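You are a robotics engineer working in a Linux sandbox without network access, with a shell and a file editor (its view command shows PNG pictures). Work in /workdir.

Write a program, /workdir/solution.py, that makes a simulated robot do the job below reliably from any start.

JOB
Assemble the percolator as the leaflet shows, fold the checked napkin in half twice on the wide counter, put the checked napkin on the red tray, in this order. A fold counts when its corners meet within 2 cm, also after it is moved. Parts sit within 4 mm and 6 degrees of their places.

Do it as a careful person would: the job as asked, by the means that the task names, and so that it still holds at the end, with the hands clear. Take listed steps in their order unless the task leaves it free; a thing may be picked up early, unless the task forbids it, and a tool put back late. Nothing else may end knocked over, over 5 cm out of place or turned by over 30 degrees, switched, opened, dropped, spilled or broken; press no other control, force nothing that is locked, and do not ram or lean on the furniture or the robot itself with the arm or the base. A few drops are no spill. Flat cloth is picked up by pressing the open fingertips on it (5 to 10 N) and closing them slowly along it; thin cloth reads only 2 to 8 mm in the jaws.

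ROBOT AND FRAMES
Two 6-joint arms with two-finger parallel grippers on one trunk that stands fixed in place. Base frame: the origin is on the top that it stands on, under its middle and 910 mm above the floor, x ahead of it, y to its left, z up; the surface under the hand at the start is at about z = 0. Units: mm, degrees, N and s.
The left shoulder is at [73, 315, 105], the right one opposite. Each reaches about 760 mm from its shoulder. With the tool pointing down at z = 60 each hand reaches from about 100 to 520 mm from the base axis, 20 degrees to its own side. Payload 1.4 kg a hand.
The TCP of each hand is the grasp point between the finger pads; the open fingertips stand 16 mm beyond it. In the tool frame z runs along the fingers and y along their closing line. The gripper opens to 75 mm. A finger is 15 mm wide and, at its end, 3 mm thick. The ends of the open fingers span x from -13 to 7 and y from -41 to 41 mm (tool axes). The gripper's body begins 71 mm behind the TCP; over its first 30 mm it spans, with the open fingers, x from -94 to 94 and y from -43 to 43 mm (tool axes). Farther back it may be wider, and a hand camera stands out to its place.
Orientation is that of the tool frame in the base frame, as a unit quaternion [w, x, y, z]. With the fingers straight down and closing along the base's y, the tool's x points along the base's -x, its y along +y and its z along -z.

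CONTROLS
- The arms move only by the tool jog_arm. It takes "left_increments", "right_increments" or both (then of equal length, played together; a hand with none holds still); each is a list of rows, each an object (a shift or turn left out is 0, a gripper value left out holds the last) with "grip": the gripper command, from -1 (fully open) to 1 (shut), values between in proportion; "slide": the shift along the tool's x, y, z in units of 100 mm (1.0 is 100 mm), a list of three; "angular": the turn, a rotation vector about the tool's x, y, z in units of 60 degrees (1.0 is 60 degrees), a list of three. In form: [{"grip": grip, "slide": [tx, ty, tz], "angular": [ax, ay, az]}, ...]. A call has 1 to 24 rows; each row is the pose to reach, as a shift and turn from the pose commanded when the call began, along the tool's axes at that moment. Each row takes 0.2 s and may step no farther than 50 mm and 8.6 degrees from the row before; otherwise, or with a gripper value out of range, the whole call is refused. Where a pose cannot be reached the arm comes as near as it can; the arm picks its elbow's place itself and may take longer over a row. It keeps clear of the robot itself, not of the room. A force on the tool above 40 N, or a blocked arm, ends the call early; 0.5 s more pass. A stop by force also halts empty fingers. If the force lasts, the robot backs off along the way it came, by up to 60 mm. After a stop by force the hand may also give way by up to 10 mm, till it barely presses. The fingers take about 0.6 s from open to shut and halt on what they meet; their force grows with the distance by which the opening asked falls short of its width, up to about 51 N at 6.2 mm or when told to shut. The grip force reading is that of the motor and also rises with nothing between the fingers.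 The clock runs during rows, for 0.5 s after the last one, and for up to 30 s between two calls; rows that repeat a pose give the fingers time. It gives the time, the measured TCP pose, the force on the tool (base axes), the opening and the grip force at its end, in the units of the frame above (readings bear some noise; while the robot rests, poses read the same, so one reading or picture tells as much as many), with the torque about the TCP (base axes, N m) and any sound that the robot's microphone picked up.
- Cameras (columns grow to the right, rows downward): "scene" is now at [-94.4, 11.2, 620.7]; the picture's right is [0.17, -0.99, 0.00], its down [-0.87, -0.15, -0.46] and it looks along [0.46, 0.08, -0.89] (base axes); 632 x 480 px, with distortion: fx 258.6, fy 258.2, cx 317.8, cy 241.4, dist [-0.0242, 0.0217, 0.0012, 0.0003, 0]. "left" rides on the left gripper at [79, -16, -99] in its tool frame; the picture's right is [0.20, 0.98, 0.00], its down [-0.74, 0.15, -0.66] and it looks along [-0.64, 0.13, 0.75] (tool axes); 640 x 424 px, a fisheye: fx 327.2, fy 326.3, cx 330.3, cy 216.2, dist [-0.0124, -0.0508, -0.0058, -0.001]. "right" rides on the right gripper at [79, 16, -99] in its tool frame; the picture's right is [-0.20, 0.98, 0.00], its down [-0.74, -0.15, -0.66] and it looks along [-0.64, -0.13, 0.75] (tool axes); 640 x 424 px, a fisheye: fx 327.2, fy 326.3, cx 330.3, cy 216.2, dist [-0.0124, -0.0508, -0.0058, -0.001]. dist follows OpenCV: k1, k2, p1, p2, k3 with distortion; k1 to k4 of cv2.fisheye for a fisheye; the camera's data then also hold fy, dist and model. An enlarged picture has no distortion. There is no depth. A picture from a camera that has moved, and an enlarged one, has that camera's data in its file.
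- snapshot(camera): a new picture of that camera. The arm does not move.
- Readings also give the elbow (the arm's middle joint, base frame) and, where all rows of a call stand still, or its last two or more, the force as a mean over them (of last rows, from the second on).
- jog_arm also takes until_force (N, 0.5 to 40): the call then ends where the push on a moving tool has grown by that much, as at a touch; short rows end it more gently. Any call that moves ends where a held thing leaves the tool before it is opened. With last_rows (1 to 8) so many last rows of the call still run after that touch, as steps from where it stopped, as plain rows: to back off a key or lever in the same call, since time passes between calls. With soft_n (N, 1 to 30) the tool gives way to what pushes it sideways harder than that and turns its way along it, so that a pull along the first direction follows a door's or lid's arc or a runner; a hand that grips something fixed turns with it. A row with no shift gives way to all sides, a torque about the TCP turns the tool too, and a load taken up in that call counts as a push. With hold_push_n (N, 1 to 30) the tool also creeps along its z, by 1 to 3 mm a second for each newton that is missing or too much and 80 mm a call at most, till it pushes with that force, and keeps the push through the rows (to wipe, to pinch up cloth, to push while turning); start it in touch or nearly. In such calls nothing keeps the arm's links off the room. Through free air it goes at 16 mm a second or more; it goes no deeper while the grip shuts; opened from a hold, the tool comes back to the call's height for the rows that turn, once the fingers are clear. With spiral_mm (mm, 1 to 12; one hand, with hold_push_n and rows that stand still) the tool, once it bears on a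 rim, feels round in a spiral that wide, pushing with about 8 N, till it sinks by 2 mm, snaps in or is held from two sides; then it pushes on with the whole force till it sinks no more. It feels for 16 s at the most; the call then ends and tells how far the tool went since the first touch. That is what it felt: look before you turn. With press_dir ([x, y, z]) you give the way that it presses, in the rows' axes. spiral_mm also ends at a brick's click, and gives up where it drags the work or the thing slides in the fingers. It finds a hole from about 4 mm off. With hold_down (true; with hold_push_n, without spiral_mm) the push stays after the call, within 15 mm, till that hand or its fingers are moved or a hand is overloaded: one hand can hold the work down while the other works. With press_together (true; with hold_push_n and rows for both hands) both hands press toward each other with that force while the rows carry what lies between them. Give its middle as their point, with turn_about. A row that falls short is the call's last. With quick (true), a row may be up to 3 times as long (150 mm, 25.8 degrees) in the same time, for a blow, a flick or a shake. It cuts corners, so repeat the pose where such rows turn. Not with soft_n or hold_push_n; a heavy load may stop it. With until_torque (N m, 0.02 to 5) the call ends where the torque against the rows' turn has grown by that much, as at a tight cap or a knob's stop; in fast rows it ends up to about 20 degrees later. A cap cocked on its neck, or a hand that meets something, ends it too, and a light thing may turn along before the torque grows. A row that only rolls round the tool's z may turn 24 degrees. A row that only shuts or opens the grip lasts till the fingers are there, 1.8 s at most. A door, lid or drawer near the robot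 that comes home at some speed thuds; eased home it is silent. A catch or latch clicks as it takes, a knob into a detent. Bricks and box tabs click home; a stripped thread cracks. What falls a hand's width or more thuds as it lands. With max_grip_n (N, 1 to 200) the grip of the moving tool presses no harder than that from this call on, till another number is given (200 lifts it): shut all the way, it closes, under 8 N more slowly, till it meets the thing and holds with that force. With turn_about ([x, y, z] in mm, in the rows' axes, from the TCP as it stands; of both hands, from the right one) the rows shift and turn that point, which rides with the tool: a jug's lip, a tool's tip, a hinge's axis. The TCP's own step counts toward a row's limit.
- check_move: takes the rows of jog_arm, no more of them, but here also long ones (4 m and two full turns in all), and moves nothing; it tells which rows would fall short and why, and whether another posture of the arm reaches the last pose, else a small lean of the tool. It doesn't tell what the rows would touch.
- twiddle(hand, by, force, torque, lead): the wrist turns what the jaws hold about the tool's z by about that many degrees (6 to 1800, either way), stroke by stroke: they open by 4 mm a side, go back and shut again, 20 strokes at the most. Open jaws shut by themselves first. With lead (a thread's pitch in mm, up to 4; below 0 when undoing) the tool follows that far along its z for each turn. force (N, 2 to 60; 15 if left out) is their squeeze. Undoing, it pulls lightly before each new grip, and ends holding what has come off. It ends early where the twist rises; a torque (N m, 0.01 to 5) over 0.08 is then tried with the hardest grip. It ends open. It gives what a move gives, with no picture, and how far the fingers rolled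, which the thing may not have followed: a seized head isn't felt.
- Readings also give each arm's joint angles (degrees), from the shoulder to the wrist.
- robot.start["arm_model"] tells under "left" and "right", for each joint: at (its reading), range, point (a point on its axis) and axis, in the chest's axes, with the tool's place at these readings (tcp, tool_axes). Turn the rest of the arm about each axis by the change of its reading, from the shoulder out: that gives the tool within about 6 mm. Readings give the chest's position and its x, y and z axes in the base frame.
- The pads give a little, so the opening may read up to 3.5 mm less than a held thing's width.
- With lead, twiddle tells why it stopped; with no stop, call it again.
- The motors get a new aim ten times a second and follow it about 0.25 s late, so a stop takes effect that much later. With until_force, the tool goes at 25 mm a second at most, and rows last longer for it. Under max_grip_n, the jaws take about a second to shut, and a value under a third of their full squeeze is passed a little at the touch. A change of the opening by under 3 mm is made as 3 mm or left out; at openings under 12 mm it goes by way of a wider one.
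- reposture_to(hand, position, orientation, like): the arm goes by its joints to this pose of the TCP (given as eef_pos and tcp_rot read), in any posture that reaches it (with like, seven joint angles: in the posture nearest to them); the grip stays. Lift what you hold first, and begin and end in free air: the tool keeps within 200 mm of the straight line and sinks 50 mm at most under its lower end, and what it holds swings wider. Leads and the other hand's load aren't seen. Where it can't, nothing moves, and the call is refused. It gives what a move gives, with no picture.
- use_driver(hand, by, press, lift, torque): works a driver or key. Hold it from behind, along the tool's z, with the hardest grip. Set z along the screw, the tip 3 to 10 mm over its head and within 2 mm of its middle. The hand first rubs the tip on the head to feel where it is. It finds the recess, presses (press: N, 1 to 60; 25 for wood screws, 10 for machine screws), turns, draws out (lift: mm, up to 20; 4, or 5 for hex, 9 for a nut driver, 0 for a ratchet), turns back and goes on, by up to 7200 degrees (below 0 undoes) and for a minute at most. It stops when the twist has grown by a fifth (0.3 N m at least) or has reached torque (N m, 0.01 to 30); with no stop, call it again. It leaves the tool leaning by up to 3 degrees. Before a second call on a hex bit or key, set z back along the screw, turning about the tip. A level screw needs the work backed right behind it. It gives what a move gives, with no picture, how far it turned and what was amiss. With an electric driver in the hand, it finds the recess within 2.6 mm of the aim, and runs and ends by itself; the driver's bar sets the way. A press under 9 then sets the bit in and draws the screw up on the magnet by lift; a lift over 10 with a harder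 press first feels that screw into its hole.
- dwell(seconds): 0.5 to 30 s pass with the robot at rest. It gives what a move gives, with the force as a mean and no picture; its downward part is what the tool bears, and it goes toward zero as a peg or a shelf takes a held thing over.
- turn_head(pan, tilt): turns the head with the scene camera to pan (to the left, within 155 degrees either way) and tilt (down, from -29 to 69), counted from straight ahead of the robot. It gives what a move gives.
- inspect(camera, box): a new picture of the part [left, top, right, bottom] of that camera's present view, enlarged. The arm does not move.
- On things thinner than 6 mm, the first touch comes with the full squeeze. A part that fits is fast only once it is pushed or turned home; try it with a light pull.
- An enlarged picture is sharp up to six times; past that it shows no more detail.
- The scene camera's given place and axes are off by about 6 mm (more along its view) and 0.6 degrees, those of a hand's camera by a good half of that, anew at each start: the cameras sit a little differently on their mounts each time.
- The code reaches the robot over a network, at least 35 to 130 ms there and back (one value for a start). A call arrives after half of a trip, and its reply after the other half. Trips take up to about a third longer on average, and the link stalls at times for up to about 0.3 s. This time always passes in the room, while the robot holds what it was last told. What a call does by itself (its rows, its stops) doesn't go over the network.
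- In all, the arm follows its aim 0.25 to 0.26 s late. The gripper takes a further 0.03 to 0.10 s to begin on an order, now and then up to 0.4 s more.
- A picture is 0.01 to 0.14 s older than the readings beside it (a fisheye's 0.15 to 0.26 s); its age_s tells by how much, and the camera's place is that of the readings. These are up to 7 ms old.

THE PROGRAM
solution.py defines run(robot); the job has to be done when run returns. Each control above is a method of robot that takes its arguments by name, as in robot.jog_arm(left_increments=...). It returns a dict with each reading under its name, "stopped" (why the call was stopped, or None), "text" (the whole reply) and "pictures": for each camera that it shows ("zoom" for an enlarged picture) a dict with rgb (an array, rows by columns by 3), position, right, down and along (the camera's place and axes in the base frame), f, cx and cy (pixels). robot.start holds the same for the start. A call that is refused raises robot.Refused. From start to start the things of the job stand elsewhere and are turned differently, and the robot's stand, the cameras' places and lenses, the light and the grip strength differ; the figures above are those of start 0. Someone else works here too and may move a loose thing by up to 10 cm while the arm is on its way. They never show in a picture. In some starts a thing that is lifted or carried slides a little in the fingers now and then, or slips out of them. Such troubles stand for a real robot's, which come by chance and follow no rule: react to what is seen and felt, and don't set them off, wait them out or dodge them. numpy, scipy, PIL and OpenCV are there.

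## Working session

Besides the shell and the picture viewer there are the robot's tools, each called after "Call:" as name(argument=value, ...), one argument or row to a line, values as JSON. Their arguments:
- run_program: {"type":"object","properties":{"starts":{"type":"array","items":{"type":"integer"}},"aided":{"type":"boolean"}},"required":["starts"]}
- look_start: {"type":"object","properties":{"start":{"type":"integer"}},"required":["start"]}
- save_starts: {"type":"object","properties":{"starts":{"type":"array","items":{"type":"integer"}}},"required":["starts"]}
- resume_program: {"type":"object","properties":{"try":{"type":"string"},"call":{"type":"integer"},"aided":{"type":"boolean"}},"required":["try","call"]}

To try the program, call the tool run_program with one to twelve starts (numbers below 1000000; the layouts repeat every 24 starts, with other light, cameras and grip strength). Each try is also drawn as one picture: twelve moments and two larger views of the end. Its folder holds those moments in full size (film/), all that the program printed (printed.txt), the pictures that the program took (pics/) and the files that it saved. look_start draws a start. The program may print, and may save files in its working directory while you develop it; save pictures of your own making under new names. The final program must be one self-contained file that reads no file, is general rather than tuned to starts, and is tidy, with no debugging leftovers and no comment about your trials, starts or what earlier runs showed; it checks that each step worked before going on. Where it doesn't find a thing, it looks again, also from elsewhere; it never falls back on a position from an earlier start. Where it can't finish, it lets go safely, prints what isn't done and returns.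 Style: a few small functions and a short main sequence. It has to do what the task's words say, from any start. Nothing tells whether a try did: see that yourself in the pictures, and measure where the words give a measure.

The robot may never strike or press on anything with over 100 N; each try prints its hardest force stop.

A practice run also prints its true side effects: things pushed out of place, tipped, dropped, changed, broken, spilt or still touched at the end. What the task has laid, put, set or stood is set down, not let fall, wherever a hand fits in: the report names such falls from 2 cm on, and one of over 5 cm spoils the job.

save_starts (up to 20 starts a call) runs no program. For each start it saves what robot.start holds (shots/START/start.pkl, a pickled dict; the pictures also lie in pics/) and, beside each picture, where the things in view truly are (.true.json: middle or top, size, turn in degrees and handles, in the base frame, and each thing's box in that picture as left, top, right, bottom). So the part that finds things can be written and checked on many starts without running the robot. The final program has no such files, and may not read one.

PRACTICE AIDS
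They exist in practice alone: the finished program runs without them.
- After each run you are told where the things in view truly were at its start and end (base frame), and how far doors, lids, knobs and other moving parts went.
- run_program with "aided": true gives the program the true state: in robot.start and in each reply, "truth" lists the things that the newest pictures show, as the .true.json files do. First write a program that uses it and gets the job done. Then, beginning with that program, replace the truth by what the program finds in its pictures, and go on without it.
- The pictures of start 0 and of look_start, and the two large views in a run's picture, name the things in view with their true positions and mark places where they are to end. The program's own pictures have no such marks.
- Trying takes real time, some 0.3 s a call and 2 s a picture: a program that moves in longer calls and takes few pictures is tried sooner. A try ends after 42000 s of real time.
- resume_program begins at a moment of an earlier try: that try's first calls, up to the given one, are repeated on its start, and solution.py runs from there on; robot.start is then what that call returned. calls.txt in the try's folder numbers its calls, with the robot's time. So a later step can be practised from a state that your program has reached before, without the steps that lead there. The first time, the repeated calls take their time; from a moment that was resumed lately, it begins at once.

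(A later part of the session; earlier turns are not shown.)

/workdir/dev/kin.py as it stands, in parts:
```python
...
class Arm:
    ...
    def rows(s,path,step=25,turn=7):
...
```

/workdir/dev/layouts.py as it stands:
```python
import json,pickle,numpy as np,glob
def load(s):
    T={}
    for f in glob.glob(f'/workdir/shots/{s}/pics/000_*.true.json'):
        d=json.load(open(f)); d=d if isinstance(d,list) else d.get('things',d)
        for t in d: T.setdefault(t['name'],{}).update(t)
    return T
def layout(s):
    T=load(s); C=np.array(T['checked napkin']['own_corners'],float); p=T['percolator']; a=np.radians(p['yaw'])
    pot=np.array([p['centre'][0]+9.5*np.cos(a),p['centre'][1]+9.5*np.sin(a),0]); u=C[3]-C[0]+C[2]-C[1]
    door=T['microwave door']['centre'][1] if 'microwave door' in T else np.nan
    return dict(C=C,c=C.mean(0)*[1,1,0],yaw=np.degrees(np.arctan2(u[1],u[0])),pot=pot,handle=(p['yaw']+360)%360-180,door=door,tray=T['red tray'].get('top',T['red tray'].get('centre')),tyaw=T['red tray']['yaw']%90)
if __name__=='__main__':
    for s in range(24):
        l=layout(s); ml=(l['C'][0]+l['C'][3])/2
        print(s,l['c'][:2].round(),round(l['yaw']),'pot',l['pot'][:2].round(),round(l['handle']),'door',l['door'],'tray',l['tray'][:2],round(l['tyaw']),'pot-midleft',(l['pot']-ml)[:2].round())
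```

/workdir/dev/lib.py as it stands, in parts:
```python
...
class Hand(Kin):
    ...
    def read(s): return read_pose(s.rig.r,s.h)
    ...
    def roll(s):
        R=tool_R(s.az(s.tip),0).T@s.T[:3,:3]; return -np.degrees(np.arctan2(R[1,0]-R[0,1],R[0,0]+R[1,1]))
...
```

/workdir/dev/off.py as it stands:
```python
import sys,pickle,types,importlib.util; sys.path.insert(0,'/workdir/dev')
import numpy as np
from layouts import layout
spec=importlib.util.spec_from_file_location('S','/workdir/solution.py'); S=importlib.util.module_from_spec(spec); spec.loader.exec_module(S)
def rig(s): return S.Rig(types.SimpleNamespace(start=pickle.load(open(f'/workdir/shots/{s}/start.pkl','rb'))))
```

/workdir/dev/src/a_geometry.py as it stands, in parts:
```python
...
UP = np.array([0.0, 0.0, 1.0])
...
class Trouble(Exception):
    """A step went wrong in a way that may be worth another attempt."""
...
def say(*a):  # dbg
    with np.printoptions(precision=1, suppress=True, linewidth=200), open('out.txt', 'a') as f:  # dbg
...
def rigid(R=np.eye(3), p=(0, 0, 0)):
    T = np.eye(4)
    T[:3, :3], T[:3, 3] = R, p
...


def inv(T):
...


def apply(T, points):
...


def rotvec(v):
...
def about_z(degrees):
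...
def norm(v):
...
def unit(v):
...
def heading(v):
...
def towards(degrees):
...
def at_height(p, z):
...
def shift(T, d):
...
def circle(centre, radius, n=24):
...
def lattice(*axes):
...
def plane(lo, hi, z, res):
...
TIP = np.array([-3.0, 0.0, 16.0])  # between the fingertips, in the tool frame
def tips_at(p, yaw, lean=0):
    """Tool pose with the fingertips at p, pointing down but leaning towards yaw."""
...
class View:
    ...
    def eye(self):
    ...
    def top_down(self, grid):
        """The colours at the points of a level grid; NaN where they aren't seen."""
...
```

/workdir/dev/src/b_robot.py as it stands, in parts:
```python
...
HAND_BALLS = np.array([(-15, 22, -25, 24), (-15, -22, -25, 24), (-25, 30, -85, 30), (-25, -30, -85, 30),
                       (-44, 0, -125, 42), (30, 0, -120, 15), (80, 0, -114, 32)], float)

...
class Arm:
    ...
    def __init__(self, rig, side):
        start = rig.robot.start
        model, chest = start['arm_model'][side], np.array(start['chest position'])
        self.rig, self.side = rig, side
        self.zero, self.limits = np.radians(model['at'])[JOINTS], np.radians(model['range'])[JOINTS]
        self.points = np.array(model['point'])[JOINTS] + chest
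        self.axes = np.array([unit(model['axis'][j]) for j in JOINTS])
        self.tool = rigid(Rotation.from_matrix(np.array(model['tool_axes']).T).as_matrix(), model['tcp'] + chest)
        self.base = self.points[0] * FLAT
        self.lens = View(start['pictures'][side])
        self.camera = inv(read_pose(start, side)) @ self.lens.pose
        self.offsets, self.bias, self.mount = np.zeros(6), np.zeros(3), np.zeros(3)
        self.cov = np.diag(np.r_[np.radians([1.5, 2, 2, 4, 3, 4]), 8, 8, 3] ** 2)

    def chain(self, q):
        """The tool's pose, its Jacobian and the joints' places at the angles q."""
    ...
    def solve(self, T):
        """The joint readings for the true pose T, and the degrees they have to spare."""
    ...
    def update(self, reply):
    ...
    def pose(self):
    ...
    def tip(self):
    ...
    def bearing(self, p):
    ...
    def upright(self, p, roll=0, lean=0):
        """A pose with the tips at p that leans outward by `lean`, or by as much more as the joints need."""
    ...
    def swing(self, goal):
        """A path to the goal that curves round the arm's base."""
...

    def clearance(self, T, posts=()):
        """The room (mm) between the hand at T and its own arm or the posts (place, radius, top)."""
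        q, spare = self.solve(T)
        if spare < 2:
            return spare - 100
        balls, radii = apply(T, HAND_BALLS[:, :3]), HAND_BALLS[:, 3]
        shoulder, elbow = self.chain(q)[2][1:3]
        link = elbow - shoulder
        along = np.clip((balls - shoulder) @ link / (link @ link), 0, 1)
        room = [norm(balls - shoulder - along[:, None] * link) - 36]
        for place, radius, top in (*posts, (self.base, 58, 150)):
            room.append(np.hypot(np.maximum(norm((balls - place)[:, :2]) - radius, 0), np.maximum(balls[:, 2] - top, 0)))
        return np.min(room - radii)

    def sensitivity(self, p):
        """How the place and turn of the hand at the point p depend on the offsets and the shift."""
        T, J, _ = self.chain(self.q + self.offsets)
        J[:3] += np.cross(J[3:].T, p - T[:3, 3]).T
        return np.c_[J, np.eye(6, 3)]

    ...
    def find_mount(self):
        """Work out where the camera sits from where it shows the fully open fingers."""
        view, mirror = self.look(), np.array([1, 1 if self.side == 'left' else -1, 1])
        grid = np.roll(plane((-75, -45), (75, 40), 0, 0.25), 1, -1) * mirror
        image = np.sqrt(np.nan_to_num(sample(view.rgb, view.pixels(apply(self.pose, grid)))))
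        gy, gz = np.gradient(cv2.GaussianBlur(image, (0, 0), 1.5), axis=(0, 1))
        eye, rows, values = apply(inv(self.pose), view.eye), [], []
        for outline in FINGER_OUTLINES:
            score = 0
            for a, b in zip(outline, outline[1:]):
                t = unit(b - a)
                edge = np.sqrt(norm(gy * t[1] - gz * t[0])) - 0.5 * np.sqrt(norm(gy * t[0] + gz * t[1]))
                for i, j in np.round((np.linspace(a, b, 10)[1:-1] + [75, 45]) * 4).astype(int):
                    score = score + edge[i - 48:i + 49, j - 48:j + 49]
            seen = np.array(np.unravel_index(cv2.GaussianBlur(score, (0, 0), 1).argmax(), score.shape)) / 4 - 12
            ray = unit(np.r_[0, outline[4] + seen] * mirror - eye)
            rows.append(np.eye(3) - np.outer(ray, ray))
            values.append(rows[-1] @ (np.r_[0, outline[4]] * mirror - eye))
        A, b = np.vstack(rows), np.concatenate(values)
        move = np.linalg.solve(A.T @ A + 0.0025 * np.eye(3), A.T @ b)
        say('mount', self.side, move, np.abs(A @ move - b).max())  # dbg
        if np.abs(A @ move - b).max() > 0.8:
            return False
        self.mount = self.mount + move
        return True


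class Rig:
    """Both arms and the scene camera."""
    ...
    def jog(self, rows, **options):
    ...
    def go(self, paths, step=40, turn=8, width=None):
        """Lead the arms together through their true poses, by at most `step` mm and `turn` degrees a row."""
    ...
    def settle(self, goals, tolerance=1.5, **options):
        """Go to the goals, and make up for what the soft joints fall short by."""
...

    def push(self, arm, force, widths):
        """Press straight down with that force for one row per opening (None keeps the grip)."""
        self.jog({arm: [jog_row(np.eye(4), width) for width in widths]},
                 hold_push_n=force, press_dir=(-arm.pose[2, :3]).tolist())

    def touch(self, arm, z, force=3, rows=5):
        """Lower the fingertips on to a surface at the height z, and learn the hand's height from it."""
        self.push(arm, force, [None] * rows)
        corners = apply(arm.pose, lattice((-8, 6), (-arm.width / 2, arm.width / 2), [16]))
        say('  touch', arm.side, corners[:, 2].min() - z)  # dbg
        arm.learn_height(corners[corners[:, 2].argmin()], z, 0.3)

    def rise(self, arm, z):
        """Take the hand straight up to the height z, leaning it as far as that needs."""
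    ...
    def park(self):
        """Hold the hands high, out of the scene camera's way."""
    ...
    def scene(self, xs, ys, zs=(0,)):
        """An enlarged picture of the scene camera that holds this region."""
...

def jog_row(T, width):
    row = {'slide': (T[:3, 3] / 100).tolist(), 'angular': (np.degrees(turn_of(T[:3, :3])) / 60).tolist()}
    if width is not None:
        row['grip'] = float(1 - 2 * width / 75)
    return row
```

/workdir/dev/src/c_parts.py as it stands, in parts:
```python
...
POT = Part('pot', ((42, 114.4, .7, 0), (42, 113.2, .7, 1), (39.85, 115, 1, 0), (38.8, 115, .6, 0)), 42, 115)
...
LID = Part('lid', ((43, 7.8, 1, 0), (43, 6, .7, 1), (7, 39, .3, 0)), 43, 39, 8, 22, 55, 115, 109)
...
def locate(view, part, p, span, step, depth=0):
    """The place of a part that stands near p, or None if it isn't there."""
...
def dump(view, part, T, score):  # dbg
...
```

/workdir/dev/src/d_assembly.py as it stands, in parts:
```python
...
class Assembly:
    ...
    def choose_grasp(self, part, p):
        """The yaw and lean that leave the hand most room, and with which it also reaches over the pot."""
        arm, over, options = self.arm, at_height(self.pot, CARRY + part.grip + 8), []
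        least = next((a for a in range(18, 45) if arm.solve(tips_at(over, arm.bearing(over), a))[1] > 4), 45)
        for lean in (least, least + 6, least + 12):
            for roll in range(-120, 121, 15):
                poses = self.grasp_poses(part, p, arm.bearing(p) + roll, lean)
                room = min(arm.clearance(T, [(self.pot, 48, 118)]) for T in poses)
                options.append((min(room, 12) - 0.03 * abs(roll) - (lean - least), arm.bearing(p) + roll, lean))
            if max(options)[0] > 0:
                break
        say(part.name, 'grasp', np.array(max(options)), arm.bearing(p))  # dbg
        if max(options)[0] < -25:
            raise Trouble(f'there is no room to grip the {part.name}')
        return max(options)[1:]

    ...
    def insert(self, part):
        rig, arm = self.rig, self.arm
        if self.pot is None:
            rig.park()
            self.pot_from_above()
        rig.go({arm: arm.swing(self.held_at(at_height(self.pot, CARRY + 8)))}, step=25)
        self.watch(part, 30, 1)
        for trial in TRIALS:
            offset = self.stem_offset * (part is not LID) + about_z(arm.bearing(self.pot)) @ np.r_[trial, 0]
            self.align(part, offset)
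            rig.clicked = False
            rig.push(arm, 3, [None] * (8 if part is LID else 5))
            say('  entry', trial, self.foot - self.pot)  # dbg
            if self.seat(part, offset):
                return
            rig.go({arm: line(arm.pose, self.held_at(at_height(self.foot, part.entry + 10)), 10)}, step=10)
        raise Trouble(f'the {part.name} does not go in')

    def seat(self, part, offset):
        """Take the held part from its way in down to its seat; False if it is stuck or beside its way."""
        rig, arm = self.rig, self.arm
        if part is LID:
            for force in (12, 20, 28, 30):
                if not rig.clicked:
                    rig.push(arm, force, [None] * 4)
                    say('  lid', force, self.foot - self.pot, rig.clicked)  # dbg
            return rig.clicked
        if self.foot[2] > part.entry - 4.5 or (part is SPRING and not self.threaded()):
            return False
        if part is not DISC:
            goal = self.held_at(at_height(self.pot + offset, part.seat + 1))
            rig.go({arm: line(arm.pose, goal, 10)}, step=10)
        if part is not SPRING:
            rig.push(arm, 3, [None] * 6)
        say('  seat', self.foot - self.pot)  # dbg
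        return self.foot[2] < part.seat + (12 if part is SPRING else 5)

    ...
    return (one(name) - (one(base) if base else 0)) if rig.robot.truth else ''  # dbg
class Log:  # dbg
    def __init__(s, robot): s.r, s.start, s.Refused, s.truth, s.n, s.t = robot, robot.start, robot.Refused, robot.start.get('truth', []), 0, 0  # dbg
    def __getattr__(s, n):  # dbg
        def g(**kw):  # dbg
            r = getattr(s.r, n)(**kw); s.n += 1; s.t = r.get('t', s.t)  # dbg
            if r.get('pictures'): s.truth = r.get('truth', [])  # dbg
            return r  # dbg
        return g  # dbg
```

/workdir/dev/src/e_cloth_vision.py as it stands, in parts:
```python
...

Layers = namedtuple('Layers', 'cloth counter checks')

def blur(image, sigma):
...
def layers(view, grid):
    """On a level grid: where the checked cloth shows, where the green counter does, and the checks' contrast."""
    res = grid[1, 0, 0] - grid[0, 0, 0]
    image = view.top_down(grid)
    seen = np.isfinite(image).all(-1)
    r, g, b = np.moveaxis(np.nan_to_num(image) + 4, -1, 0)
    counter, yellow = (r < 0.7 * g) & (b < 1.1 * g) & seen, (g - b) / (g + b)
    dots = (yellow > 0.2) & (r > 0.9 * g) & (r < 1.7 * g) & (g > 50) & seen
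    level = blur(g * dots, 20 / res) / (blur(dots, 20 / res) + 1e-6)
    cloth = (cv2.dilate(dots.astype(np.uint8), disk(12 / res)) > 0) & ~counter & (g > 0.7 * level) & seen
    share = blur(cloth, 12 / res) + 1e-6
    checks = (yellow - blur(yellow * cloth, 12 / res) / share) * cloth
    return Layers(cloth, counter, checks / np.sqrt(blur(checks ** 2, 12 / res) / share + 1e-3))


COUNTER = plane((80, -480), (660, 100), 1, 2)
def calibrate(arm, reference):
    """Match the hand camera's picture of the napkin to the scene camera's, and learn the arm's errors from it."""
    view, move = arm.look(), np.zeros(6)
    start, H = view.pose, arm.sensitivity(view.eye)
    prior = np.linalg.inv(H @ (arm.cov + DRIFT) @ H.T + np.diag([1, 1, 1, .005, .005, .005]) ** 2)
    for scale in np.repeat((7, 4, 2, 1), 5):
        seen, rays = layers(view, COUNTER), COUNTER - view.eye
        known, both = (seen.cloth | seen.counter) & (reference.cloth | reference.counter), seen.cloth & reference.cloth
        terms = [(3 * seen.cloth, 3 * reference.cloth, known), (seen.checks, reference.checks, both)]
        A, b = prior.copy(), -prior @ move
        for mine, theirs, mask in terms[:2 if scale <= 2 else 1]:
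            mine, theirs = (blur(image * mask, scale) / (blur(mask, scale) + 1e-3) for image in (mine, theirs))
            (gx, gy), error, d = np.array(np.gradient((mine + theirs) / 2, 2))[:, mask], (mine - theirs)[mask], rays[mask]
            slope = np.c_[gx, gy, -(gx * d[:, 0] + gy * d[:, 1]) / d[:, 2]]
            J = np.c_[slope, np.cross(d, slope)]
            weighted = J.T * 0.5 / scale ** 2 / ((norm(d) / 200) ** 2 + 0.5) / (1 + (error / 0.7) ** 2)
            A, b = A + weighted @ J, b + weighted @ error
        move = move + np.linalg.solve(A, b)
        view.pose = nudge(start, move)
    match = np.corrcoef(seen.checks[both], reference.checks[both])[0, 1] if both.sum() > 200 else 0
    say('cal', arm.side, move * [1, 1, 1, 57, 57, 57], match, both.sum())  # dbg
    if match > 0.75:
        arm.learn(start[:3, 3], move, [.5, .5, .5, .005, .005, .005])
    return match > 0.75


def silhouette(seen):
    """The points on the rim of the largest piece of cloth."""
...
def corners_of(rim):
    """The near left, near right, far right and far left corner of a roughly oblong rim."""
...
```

View /workdir/runs/028_start4/film.png

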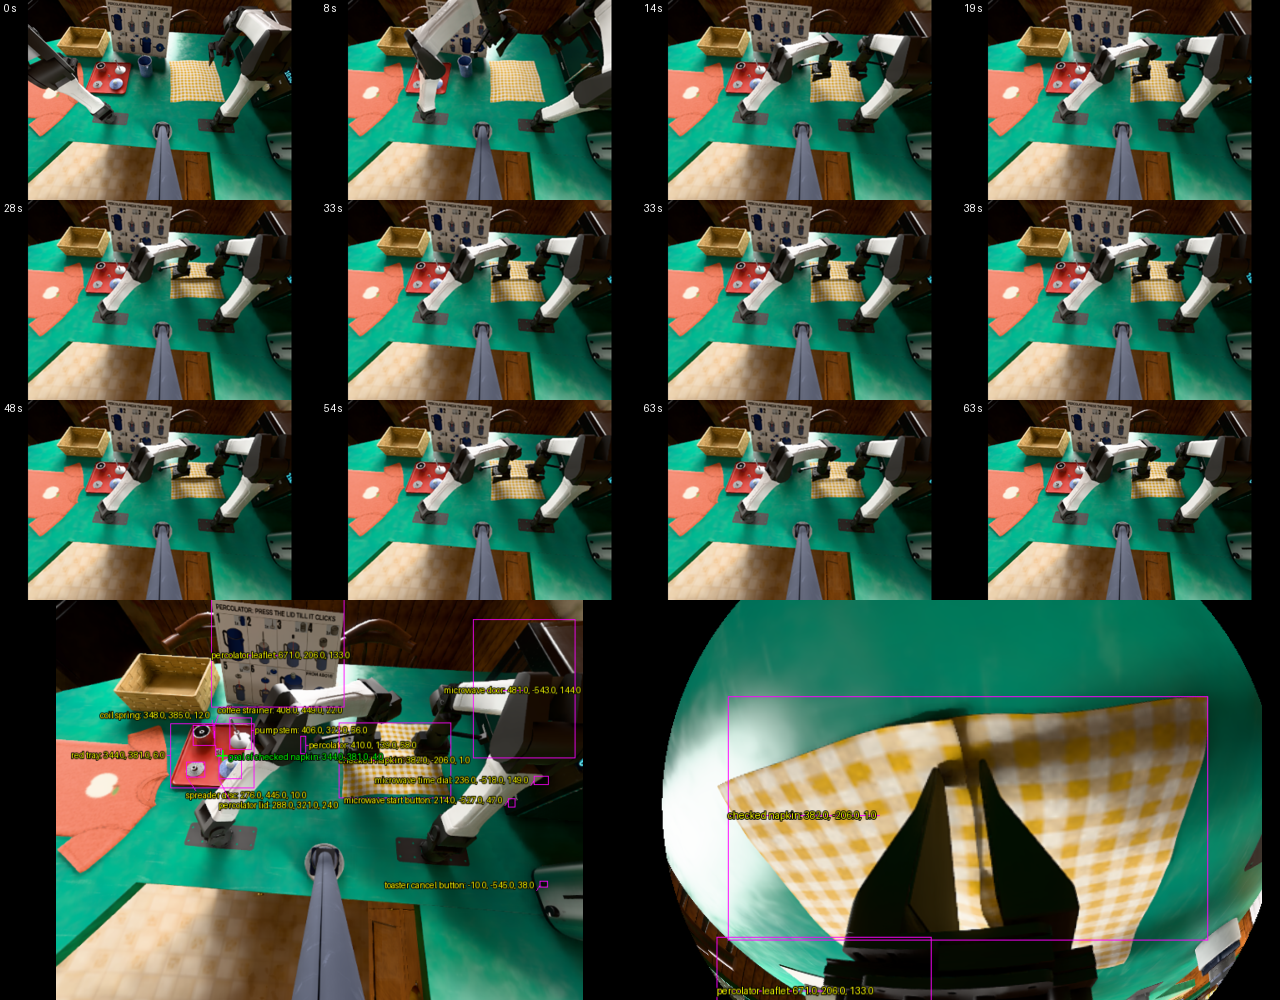

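```bash
cd /workdir && cat > dev/t2.py <<'E'
from off import *
from multiprocessing import Pool
np.set_printoptions(precision=0,suppress=True,linewidth=200)
def body(arm,T):
    q,sp=arm.solve(T)
    if sp<4: return None
    P=arm.chain(q)[2]; B=S.HAND_BALLS*[1,1,1,1]; B[-1,1]=-16 if arm.side=='left' else 16
    return np.vstack([np.c_[S.apply(T,B[:,:3]),B[:,3]],np.c_[P[3:5],[45,42]]])
def room(B,posts): return min(np.min(np.hypot(np.maximum(S.norm((B[:,:3]-p)[:,:2])-r,0),np.maximum(B[:,2]-top,0))-B[:,3]) for p,r,top in posts)
def job(s):
    r=rig(s); l=layout(s); C=l['C']*S.FLAT; pot=l['pot']; h=S.towards(l['handle'])
    posts=[(pot,44,118),(pot,10,149),(pot+65*h,10,112),(pot+88*h,10,112),(np.array([330,l['door']+55-5000,0]),5000,300)]
    ml,mr=(C[0]+C[3])/2,(C[1]+C[2])/2; v=S.unit(ml-mr); a=S.heading(v); out=[]
    for arm,m,d,yaw in ((r.left,ml,-v,a+180),(r.right,mr,v,a)):
        o=[]
        for inset in (25,35,45):
            for dy in (0,-12,12,-24,24):
                for lean in range(-35,46,5):
                    B=body(arm,S.tips_at(m+d*inset,yaw+dy,lean))
                    if B is not None: o.append((min(room(B,posts),15)-.3*(inset-25)-.25*abs(dy)-.05*abs(lean),room(B,posts),inset,dy,lean,B))
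        out.append(max(o,key=lambda x:x[0]))
    A,B=out[0][-1],out[1][-1]
    return s,np.array(out[0][1:5]),np.array(out[1][1:5]),round(np.min(S.norm(A[:,None,:3]-B[None,:,:3])-A[:,None,3]-B[None,:,3]))
for x in Pool(8).map(job,range(24)): print(*x)
E
cd dev && time OMP_NUM_THREADS=1 python3 t2.py; nproc
```

```text
0 [ 26.  25. -24.   5.] [ 24.  25.   0. -20.] 57
1 [ 19.  25. -24.   5.] [ 25.  25.   0. -10.] 87
2 [29. 25. 24. 20.] [ 25.  25.   0. -25.] 87
3 [86. 25.  0.  0.] [23. 25.  0.  0.] 95
4 [50. 25.  0.  0.] [28. 25.  0.  0.] 98
5 [54. 25.  0.  0.] [ 21.  25.   0. -15.] 51
6 [ 11.  35. -24. -15.] [34. 25.  0.  0.] 50
7 [15. 25. 24. -5.] [15. 25.  0. -5.] 68
8 [18. 25. 24. -5.] [38. 25.  0.  0.] 87
9 [15. 25.  0.  0.] [ 25.  25.   0. -10.] 64
10 [36. 25.  0.  0.] [ 27.  25.   0. -15.] 41
11 [13. 25. 12. -5.] [ 25.  25.   0. -10.] 48
12 [37. 25.  0.  5.] [32. 25.  0.  0.] 117
13 [ 15.  25. -12.  30.] [24. 25.  0. -5.] 179
14 [13. 25. 24. 25.] [ 18.  25.   0. -15.] 134
15 [-18.  25. -12.  40.] [ 25.  25.   0. -10.] 186
16 [43. 25.  0.  0.] [46. 25.  0.  0.] 99
17 [18. 25. 12.  0.] [ 25.  25.   0. -10.] 66
18 [35. 25.  0. 10.] [ 23.  25.   0. -20.] 67
19 [ 15.  35.   0. -15.] [49. 25.  0.  0.] 36
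20 [11. 25.  0.  0.] [ 17.  25.   0. -15.] 45
21 [21. 25. 24. 10.] [26. 25.  0. -5.] 120
22 [ 18.  25.   0. -10.] [17. 25.  0.  0.] 63
23 [  1.  25. -24. -15.] [34. 25.  0.  0.] 60
2
real	0m14.736s
user	0m28.559s
sys	0m0.278s
```

```bash
cd /workdir && cat > dev/t3.py <<'E'
from off import *
import cv2,json
# microwave foot and pot handle as the scene camera shows them
ims=[]
for s in (2,10,14,19,23,12):
    r=rig(s); l=layout(s); g=S.plane((150,-680),(620,300),0,2.5); im=np.nan_to_num(r.lens.top_down(g)).astype(np.uint8)[...,::-1].copy()
    j=int((l['door']+680)/2.5); im[::6,j]=(255,0,255); ims.append(im[::-1,::-1])
cv2.imwrite('../pics/m.png',np.vstack([np.hstack(ims[:3]),np.hstack(ims[3:])]))
E
cd dev && python3 t3.py
```

```text
(no output)
```

View /workdir/pics/m.png

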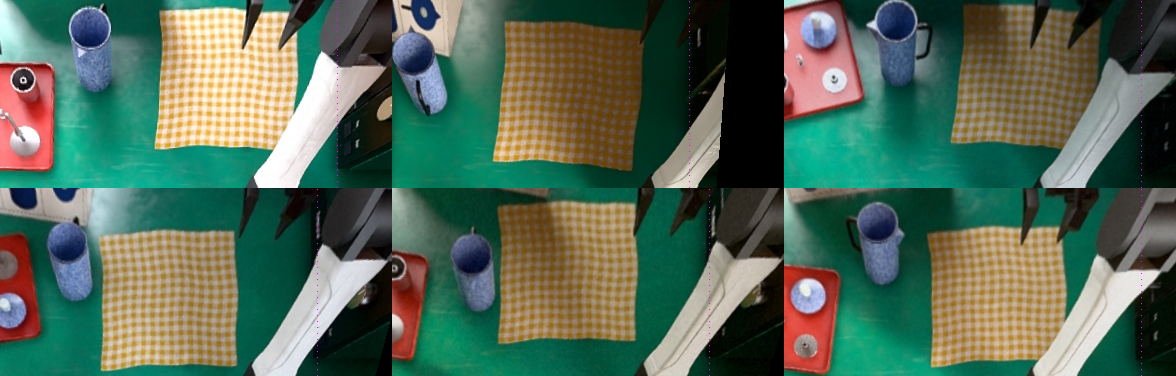

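```bash
cd /workdir/dev && python3 -c "
from layouts import *
for s in (14,19): T=load(s); print({k:v for k,v in T['percolator'].items() if k!='box'})
print({k:v for k,v in T['microwave door'].items() if k!='box'})
print({k:v for k,v in T['red tray'].items() if k!='box'})
print({k:v for k,v in T['checked napkin'].items() if k!='box'})"; cat build.py; grep -h "^fold1\|^turned" ../runs/027_start4/out.txt | cut -c1-700
```

```text
{'name': 'percolator', 'centre': [438.0, 12.0, 58.0], 'size': [139.0, 84.0, 115.0], 'yaw': 94.0, 'tilt': 0, 'foot_top_z': [0.0, 115.0]}
{'name': 'percolator', 'centre': [388.0, 103.0, 58.0], 'size': [139.0, 84.0, 115.0], 'yaw': 166.0, 'tilt': 0, 'foot_top_z': [0.0, 115.0]}
{'name': 'microwave door', 'centre': [481.0, -493.0, 144.0], 'handles': [[321.0, -441.0, 144.0]], 'moves': 'turns', 'axis': [0.0, 0.0, -1.0], 'pivot': [668.0, -479.0, 138.0], 'now': 0.0, 'shut_open': [0.0, 100.0]}
{'name': 'red tray', 'top': [357.0, 337.0, 4.0], 'size': [260.0, 260.0, 12.0], 'yaw': -82.0, 'centre': [357.0, 337.0, 6.0], 'tilt': 0, 'foot_top_z': [0.0, 12.0]}
{'name': 'checked napkin', 'centre': [341.0, -131.0, 0.0], 'corners': [[171.0, -301.0, 1.0], [512.0, -297.0, 1.0], [503.0, 46.0, 1.0], [161.0, 43.0, 1.0]], 'top_z': 3.0, 'own_corners': [[161.0, 43.0, 1.0], [171.0, -301.0, 1.0], [512.0, -297.0, 1.0], [503.0, 46.0, 1.0]], 'lies_open': 1.0}
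import sys,glob,re
final='--final' in sys.argv; extra=[a for a in sys.argv[1:] if a.endswith('.py')]
files=sorted(glob.glob('/workdir/dev/src/[a-y]_*.py'))+(extra or ['/workdir/dev/src/z_main.py'])
s=''.join(open(f).read() for f in files)
if final: s=''.join(l for l in s.splitlines(True) if not l.rstrip().endswith('# dbg'))
open('/workdir/solution.py','w').write(s); compile(s,'solution.py','exec'); print(len(s.splitlines()),'lines')
fold1 [[344, -21, 1], [388, -362, 1], [430, -360, 1], [347, -32, 1]] [344. 42. 338. 11.] 17.90 17.80 {'centre': [308.0, -206.0, 2.0], 'corners': [[248.0, -385.0, 15.0], [430.0, -360.0, 1.0], [363.0, -29.0, 4.0], [200.0, -53.0, 12.0]], 'top_z': 17.0, 'lies_open': 0.55}
turned [[492, -211, 1], [158, -285, 1], [164, -325, 1], [482, -215, 1]] [342. 40. 336. 11.] 17.90 74.70
```

```bash
cd /workdir && python3 - <<'E'
import re
p='dev/src/b_robot.py'; s=open(p).read()
s=s.replace("""        self.rig, self.side = rig, side
""","""        self.rig, self.side, self.sign = rig, side, 1 if side == 'left' else -1
""")
s=s.replace("np.array([1, 1 if self.side == 'left' else -1, 1])","np.array([1, self.sign, 1])")
s=s.replace("""(-44, 0, -125, 42), (30, 0, -120, 15), (80, 0, -114, 32)], float)""","""(-44, 0, -125, 42), (30, 0, -120, 15), (80, 0, -114, 32)], float)""")
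a=s.index("    def clearance(self"); b=s.index("    def sensitivity")
s=s[:a]+'''    def clearance(self, T, posts=()):
        """The room (mm) between the hand at T and its own arm or the posts (place, radius, top), and the hand as balls."""
        q, spare = self.solve(T)
        shoulder, elbow, *wrist = self.chain(q)[2][1:5]
        balls, radii = np.vstack([apply(T, HAND_BALLS[:, :3]), wrist]), np.r_[HAND_BALLS[:, 3], 45, 42]
        link = elbow - shoulder
        along = np.clip((balls - shoulder) @ link / (link @ link), 0, 1)
        room = [norm(balls - shoulder - along[:, None] * link) - 36]
        for place, radius, top in (*posts, (self.base, 58, 150)):
            room.append(np.hypot(np.maximum(norm((balls - place)[:, :2]) - radius, 0), np.maximum(balls[:, 2] - top, 0)))
        return np.min(room - radii) if spare > 2 else spare - 100, np.c_[balls, radii]

'''+s[b:]
s=s.replace('''    def push(self, arm, force, widths):
        """Press straight down with that force for one row per opening (None keeps the grip)."""
        self.jog({arm: [jog_row(np.eye(4), width) for width in widths]},
                 hold_push_n=force, press_dir=(-arm.pose[2, :3]).tolist())
''','''    def push(self, arm, force, rows, **options):
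        """Press straight down with that force for so many rows."""
        self.jog({arm: [jog_row(np.eye(4), None)] * rows}, hold_push_n=force, press_dir=downward(arm), **options)
''').replace("self.push(arm, force, [None] * rows)","self.push(arm, force, rows)")
s=s.replace('''def jog_row(T, width):''','''def downward(*arms):
    """The way down in the tools' axes."""
    return unit(-sum(arm.pose[2, :3] for arm in arms)).tolist()


def jog_row(T, width):''')
open(p,'w').write(s)
p='dev/src/d_assembly.py'; s=open(p).read()
s=s.replace("arm.clearance(T, [(self.pot, 48, 118)]) for","arm.clearance(T, [(self.pot, 48, 118)])[0] for")
s=s.replace("[None] * (8 if part is LID else 5)","8 if part is LID else 5").replace("[None] * 4","4").replace("[None] * 6","6")
open(p,'w').write(s)
p='dev/src/e_cloth_vision.py'; s=open(p).read()
s=s.replace("'cloth counter checks')","'cloth counter checks dots')").replace("share + 1e-3))","share + 1e-3), dots & cloth)")
s+='''def free_lengths(arm, forward):
    """How far the cloth reaches behind and ahead of the fingertips."""
    offsets = COUNTER[layers(arm.look(), COUNTER).dots] - arm.tip
    along = offsets[np.abs(offsets @ np.cross(forward, UP) * arm.sign - 10) < 25] @ forward
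    return np.array([-along.min(initial=0), along.max(initial=0)])


def obstacles(view):
    """Posts (place, radius, top) that stand for the pot, its handle and spout, and the microwave's front."""
    pot = locate(view, POT, (385, 115, 0), 200, 2.5)
    if pot is None:
        raise Trouble('the pot is not in sight')
    ring = np.array([circle(pot + UP * z, r, 72) for r, z in ((55, 100), (65, 100), (75, 95), (75, 80))])
    dark = np.nanmax(view.top_down(ring), -1, initial=0)
    ways = circle([0, 0, 0], 1, 72)
    handle = ways[np.argmax((dark < 0.4 * np.median(dark)).mean(0) + 0.2 * ways @ unit(pot - view.eye))]
    grid = plane((200, -700), (600, -350), 0, 2)
    red, green, _ = np.moveaxis(np.nan_to_num(view.top_down(grid)), -1, 0)
    level = np.log(blur(np.maximum(green - red, 0), 1) + 8)
    front = grid[0, 3 + np.clip(level[:, 6:] - level[:, :-6], 0, 1).mean(0).argmax(), 1]
    say('obst', pot, heading(handle), front, *[(t['yaw'] + 360) % 360 - 180 if 'yaw' in t else t['centre'][1] for t in TRUTH[0] if t['name'] in ('percolator', 'microwave door')])  # dbg
    return [(pot, 44, 118), (pot, 10, 150), (pot + 65 * handle, 15, 110), (pot - 50 * handle, 10, 118),
            (np.array([330, front + 55 - 5000, 0]), 5000, 300)]


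'''
open(p,'w').write(s)
p='dev/src/d_assembly.py'; s=open(p).read()
s=s.replace("if r.get('pictures'): s.truth = r.get('truth', [])  # dbg","if r.get('pictures'): s.truth = TRUTH[0] = r.get('truth', [])  # dbg").replace("class Log:  # dbg","TRUTH = [[]]  # dbg\nclass Log:  # dbg")
open(p,'w').write(s)
E
cat > dev/src/f_folding.py <<'E'
# ---------------------------------------------------------------- handling the napkin

INSET, OPENING = 25, 60  # a pinch's distance from the cloth's edge, and the opening it begins with
LEVEL = -1.5  # the tilt at which both fingers bear alike once they press
LANDING = 275  # x of the fingertips when they have laid a fold down


def slanted(arm, p, forward, lean, tilt, skew):
    """The pose with the tips at p that closes along `forward`, leans towards the other hand and tilts forward."""
    R = tips_at(p, heading(forward) - 90 * arm.sign + skew, lean)[:3, :3]
    R = rotvec(np.cross(forward, UP) * np.radians(tilt)) @ R
    return rigid(R, p - R @ TIP)


def plan_hands(points, forward, wishes, stances, posts):
    """For both hands, the stances (lean, tilt, skew) nearest to the wished ones that leave them room; and that room."""
    rooms, bodies, costs = [], [], []
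    for arm, p in points.items():
        room, body = zip(*(arm.clearance(slanted(arm, p, forward, *stance), posts) for stance in stances))
        rooms.append(np.array(room))
        bodies.append(np.array(body))
        costs.append(np.sum(((stances - wishes[arm]) / [20, 15, 12]) ** 2, 1) + 0.5 * np.maximum(15 - rooms[-1], 0))
    a, b = bodies[0][:, None, :, None], bodies[1][:, None]
    apart = np.min(norm(a[..., :3] - b[..., :3]) - a[..., 3] - b[..., 3], (2, 3)) - 30
    i, j = np.unravel_index(np.argmin(costs[0][:, None] + costs[1] + 0.5 * np.maximum(30 - apart, 0)), apart.shape)
    return dict(zip(points, stances[[i, j]])), min(rooms[0][i], rooms[1][j], apart[i, j])


ON_CLOTH = lattice(range(-30, 46, 5), [LEVEL], range(-24, 25, 12))
IN_AIR = lattice(range(-30, 51, 10), range(0, 51, 10), [0])


class Folding:
    """Folds the napkin by pinching it up along its middle with both hands and laying it down doubled."""

    def __init__(self, rig):
        self.rig, self.mounted = rig, False
        self.posts = self.seen = self.corners = None

    def look(self):
        """Find the napkin and what stands round it."""
        self.rig.park()
        view = self.rig.scene((110, 600), (-600, 300), (0, 115))
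        self.posts = obstacles(view)
        self.seen = layers(shot(self.rig, 'look'), COUNTER)
        self.corners = corners_of(silhouette(self.seen))

    @property
    def forward(self):
        near_left, near_right, far_right, far_left = self.corners
        return unit(far_left - near_left + far_right - near_right)

    @property
    def sides(self):
        """The napkin's lengths away from the robot and across."""
        edges = norm(self.corners - np.roll(self.corners, 1, 0))
        return edges[::2].mean(), edges[1::2].mean()

    def grips(self):
        """The points near the middle of the left and right edge at which the hands pinch."""
        left, right = self.corners[[0, 3]].mean(0), self.corners[[1, 2]].mean(0)
        inward, ahead = unit(right - left) * INSET, self.forward * 3
        return {self.rig.left: left + inward + ahead, self.rig.right: right - inward + ahead}

    def route(self, grips, forward, stances, steps):
        """The hands' poses at each step (ahead, height, tilt) from the grip points, each planned from the one before."""
        paths = {arm: [] for arm in grips}
        for ahead, height, tilt in steps:
            points = {arm: p + forward * ahead + UP * height for arm, p in grips.items()}
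            wishes = {arm: (stances[arm][0], tilt, 0) for arm in grips}
            stances, room = plan_hands(points, forward, wishes, IN_AIR, self.posts)
            if room < 8: say('  tight', ahead, height, *stances.values(), room)  # dbg
            for arm in grips:
                paths[arm].append(slanted(arm, points[arm], forward, *stances[arm]))
        return paths

    def descend(self, grips, stances):
        """Bring the open hands just over the grip points, checking on the way that they see the napkin where it was."""
        rig = self.rig
        paths = self.route(grips, self.forward, stances, [(0, 80, 0), (0, 130, 0), (0, 240, 30)])
        rig.go({arm: arm.swing(path[2]) for arm, path in paths.items()}, width=75)
        rig.go({arm: path[1] for arm, path in paths.items()})
        self.mounted = self.mounted or all([arm.find_mount() for arm in grips])
        low = {arm: slanted(arm, grips[arm], self.forward, *stances[arm]) for arm in grips}
        for next_poses in ({arm: [paths[arm][0], shift(low[arm], UP * 30)] for arm in grips}, None):
            if not all(calibrate(arm, self.seen) for arm in grips):
                raise Trouble('the napkin is not where it was seen')
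            if next_poses:
                rig.go(next_poses, step=25, width=OPENING)
        rig.settle({arm: shift(T, UP * 10) for arm, T in low.items()}, 1.2, step=25)
        return low

    def squeeze(self, arms, widths, force=9):
        """Press the fingertips on the cloth and take them slowly through these openings."""
        self.rig.jog({arm: [jog_row(np.eye(4), width) for width in widths] for arm in arms},
                     hold_push_n=force, press_dir=downward(*arms))

    def pinch(self, arms, opening):
        for arm in arms:
            self.rig.push(arm, 9, 5, hold_down=True)
        self.squeeze(arms, [opening, opening, *range(opening - 4, 12, -4), 0, 0, 0])
        say('pinch', *[arm.width for arm in arms])  # dbg
        if min(arm.width for arm in arms) < 1:
            raise Trouble('the fingers caught no cloth')

    def landing(self, grips):
        """The grip points moved to where the fold is to be laid down, between the pot and the microwave."""
        pot, (wall, radius, _) = self.posts[0][0], self.posts[-1]
        half = norm(np.subtract(*grips.values())) / 2
        y = min((pot[1] - 44 + wall[1] + radius) / 2, -150)
        return {arm: np.array([LANDING, y + arm.sign * half, 0]) for arm in grips}

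    def fold(self):
        rig, grips, forward = self.rig, self.grips(), self.forward
        stances, room = plan_hands(grips, forward, dict.fromkeys(grips, (0, LEVEL, 0)), ON_CLOTH, self.posts)
        say('stances', *stances.values(), room, self.sides)  # dbg
        low = self.descend(grips, stances)
        self.pinch(rig.arms, OPENING)
        say('free', *[free_lengths(arm, forward) for arm in grips], rig.robot.n); shot(rig, 'pinched')  # dbg
        hang = self.sides[0] / 2 - OPENING / 2 + 10
        rig.go({arm: shift(T, UP * 35) for arm, T in low.items()}, step=15)
        rig.go(self.route(grips, forward, stances, [(0, 70, 10), (0, 110, 25), (0, hang + 20, 40)]), step=15)
        way = [(hang + 45, hang + 20, 40), (hang + 5, hang - 12, 40), (hang - 35, hang - 40, 40), (10, 20, 45), (0, 13, 45)]
        paths = self.route(self.landing(grips), towards(0), dict.fromkeys(grips, (0,)), way)
        rig.go({arm: path[0] for arm, path in paths.items()}, step=15)
        shot(rig, 'up')  # dbg
        rig.go({arm: path[1:] for arm, path in paths.items()}, step=15)
        say('down', *[arm.tip - apply(paths[arm][-1], TIP) for arm in grips]); shot(rig, 'down')  # dbg
        self.let_go(rig.arms)

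    def let_go(self, arms):
        self.rig.jog({arm: [jog_row(np.eye(4), arm.width + 16)] * 2 for arm in arms})
        back = {arm: arm.pose @ rigid(p=(0, 0, -40)) for arm in arms}
        self.rig.go({arm: [T, shift(T, [40, 0, 120])] for arm, T in back.items()}, step=20)

    def drag(self, arm, T, angle, move):
        """Press the open fingers on the cloth at the pose T, and turn and move it with them."""
        rig, p = self.rig, apply(T, TIP)
        rig.go({arm: arm.swing(arm.upright(p + UP * 200))}, width=75)
        rig.go({arm: shift(T, UP * 50)})
        rig.settle({arm: shift(T, UP * 12)}, 3, step=25)
        rig.push(arm, 5, 5)
        poses = [rigid(about_z(angle * f), p + move * f) @ rigid(p=-p) @ arm.pose for f in np.linspace(0, 1, 21)]
        rig.jog({arm: [jog_row(inv(arm.pose) @ pose, 75) for pose in poses + poses[-1:]]},
                hold_push_n=5, press_dir=downward(arm))
        rig.go({arm: shift(arm.pose, UP * 60)}, step=20)
        rig.rise(arm, 180)

    def turn(self, angle):
        """Turn the doubled napkin about its middle."""
        arm, middle = self.rig.right, self.corners.mean(0)
        goal = at_height(np.mean(list(self.landing(self.grips()).values()), 0) + [45, 0, 0], 0)
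        self.drag(arm, tips_at(middle, arm.bearing(middle) - angle / 2), angle, goal - middle)


E
cat > dev/m_lib.py <<'E'
def nap(rig):
    t = [t for t in rig.robot.truth if t['name'] == 'checked napkin']
    return (np.array(t[0]['own_corners']), {k: v for k, v in t[0].items() if k not in ('name', 'own_corners', 'box')}) if t else (None, None)
def start_no(): return int(os.getcwd().split('start')[-1].split('_')[0])
def variant(): return start_no() // 24
def shot(rig, tag, full=False):
    v = rig.scene((110, 600), (-460, 60)); C, t = nap(rig)
    cv2.imwrite(f's{rig.robot.n:03d}_{tag}.jpg', v.rgb[..., ::-1].astype(np.uint8))
    if C is not None and tag == 'look': say(tag, str(C.astype(int).tolist()).replace(' ', ''), norm(C - np.roll(C, -1, 0)).round(), norm(C[:2] - C[2:]).round(), 'z', t['top_z'], '#', rig.robot.n)
    return v
def hand(arm, tag):
    cv2.imwrite(f's{arm.rig.robot.n:03d}_{tag}.jpg', arm.look().rgb[..., ::-1].astype(np.uint8))
def keep(rig): pickle.dump(([(a.offsets, a.bias, a.mount, a.cov) for a in rig.arms], dict(rig.robot.start)), open(f'/workdir/dev/cal_{start_no()}.pkl', 'wb'))
def resume(robot):
    cal, start = pickle.load(open(f'/workdir/dev/cal_{start_no()}.pkl', 'rb')); log = Log(robot); now = log.start; log.start = start; rig = Rig(log)
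    for a, c in zip(rig.arms, cal): a.offsets, a.bias, a.mount, a.cov = c; a.update(now)
    return rig
E
cat > dev/m_f1.py <<'E'
def run(robot):
    rig = Rig(Log(robot)); L, R = rig.arms; F = Folding(rig)
    try:
        rig.rise(L, L.tip[2] + 80); F.look(); F.fold(); keep(rig); F.look()
        F.turn(90 - heading(F.forward)); F.look()
        F.fold(); keep(rig); F.look()
    except Trouble as e: say('FAILED', e); shot(rig, 'fail')
E
python3 dev/build.py dev/m_lib.py dev/m_f1.py; cat > dev/t4.py <<'E'
from off import *
import time
S.say=lambda *a: print(*[np.round(x) if isinstance(x,(float,np.ndarray)) else x for x in a])
for s in (2,6,14,19):
    r=rig(s); l=layout(s); F=S.Folding(r); F.corners=l['C']*S.FLAT; pot=l['pot']; h=S.towards(l['handle'])
    F.posts=[(pot,44,118),(pot,10,150),(pot+65*h,15,110),(pot-50*h,10,118),(np.array([330,l['door']+55-5000,0]),5000,300)]
    for k in range(2):
        t=time.time(); g=F.grips(); st,room=S.plan_hands(g,F.forward,dict.fromkeys(g,(0,-1.5,0)),S.ON_CLOTH,F.posts); print(s,*st.values(),round(room),round(time.time()-t,1))
        F.route(g,F.forward,st,[(0,80,0),(0,130,0),(0,240,30)]); hang=151
        F.route(g,F.forward,st,[(0, 70, 10), (0, 110, 25), (0, hang + 20, 40)]); la=F.landing(g)
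        F.route(la,S.towards(0),dict.fromkeys(g,(0,)),[(hang + 45, hang + 20, 40), (hang + 5, hang - 12, 40), (hang - 35, hang - 40, 40), (10, 20, 45), (0, 13, 45),(-28,41,45),(12,160,45)])
        c=np.mean(list(la.values()),0)+[45,0,0]; F.corners=c+np.array([(-171,86,0),(-171,-86,0),(171,-86,0),(171,86,0)])
E
cd dev && python3 t4.py
```

```text
1107 lines
2 [20.  -1.5 24. ] [-25.   -1.5   0. ] 9 0.5
2 [20.  -1.5  0. ] [25.  -1.5  0. ] 30 0.5
6 [-15.   -1.5 -24. ] [ 0.  -1.5  0. ] 8 0.3
6 [20.  -1.5  0. ] [25.  -1.5  0. ] 33 0.5
14 [30.  -1.5 24. ] [-15.   -1.5   0. ] -10 0.6
14 [30.  -1.5  0. ] [15.  -1.5  0. ] 39 0.6
19 [-25.   -1.5 -24. ] [10.  -1.5  0. ] 14 0.3
19 [20.  -1.5  0. ] [25.  -1.5  0. ] 26 0.4
```

```bash
cd /workdir && sed -i "s/^    say('cal', arm.side, move \* \[1, 1, 1, 57, 57, 57\], match, both.sum())/    say('cal', arm.side[0], (move * [1, 1, 1, 57, 57, 57]).round(), match, np.mean((seen.cloth == reference.cloth)[known]))/" dev/src/e_cloth_vision.py && python3 dev/build.py dev/m_lib.py dev/m_f1.py
```

```text
1107 lines
```

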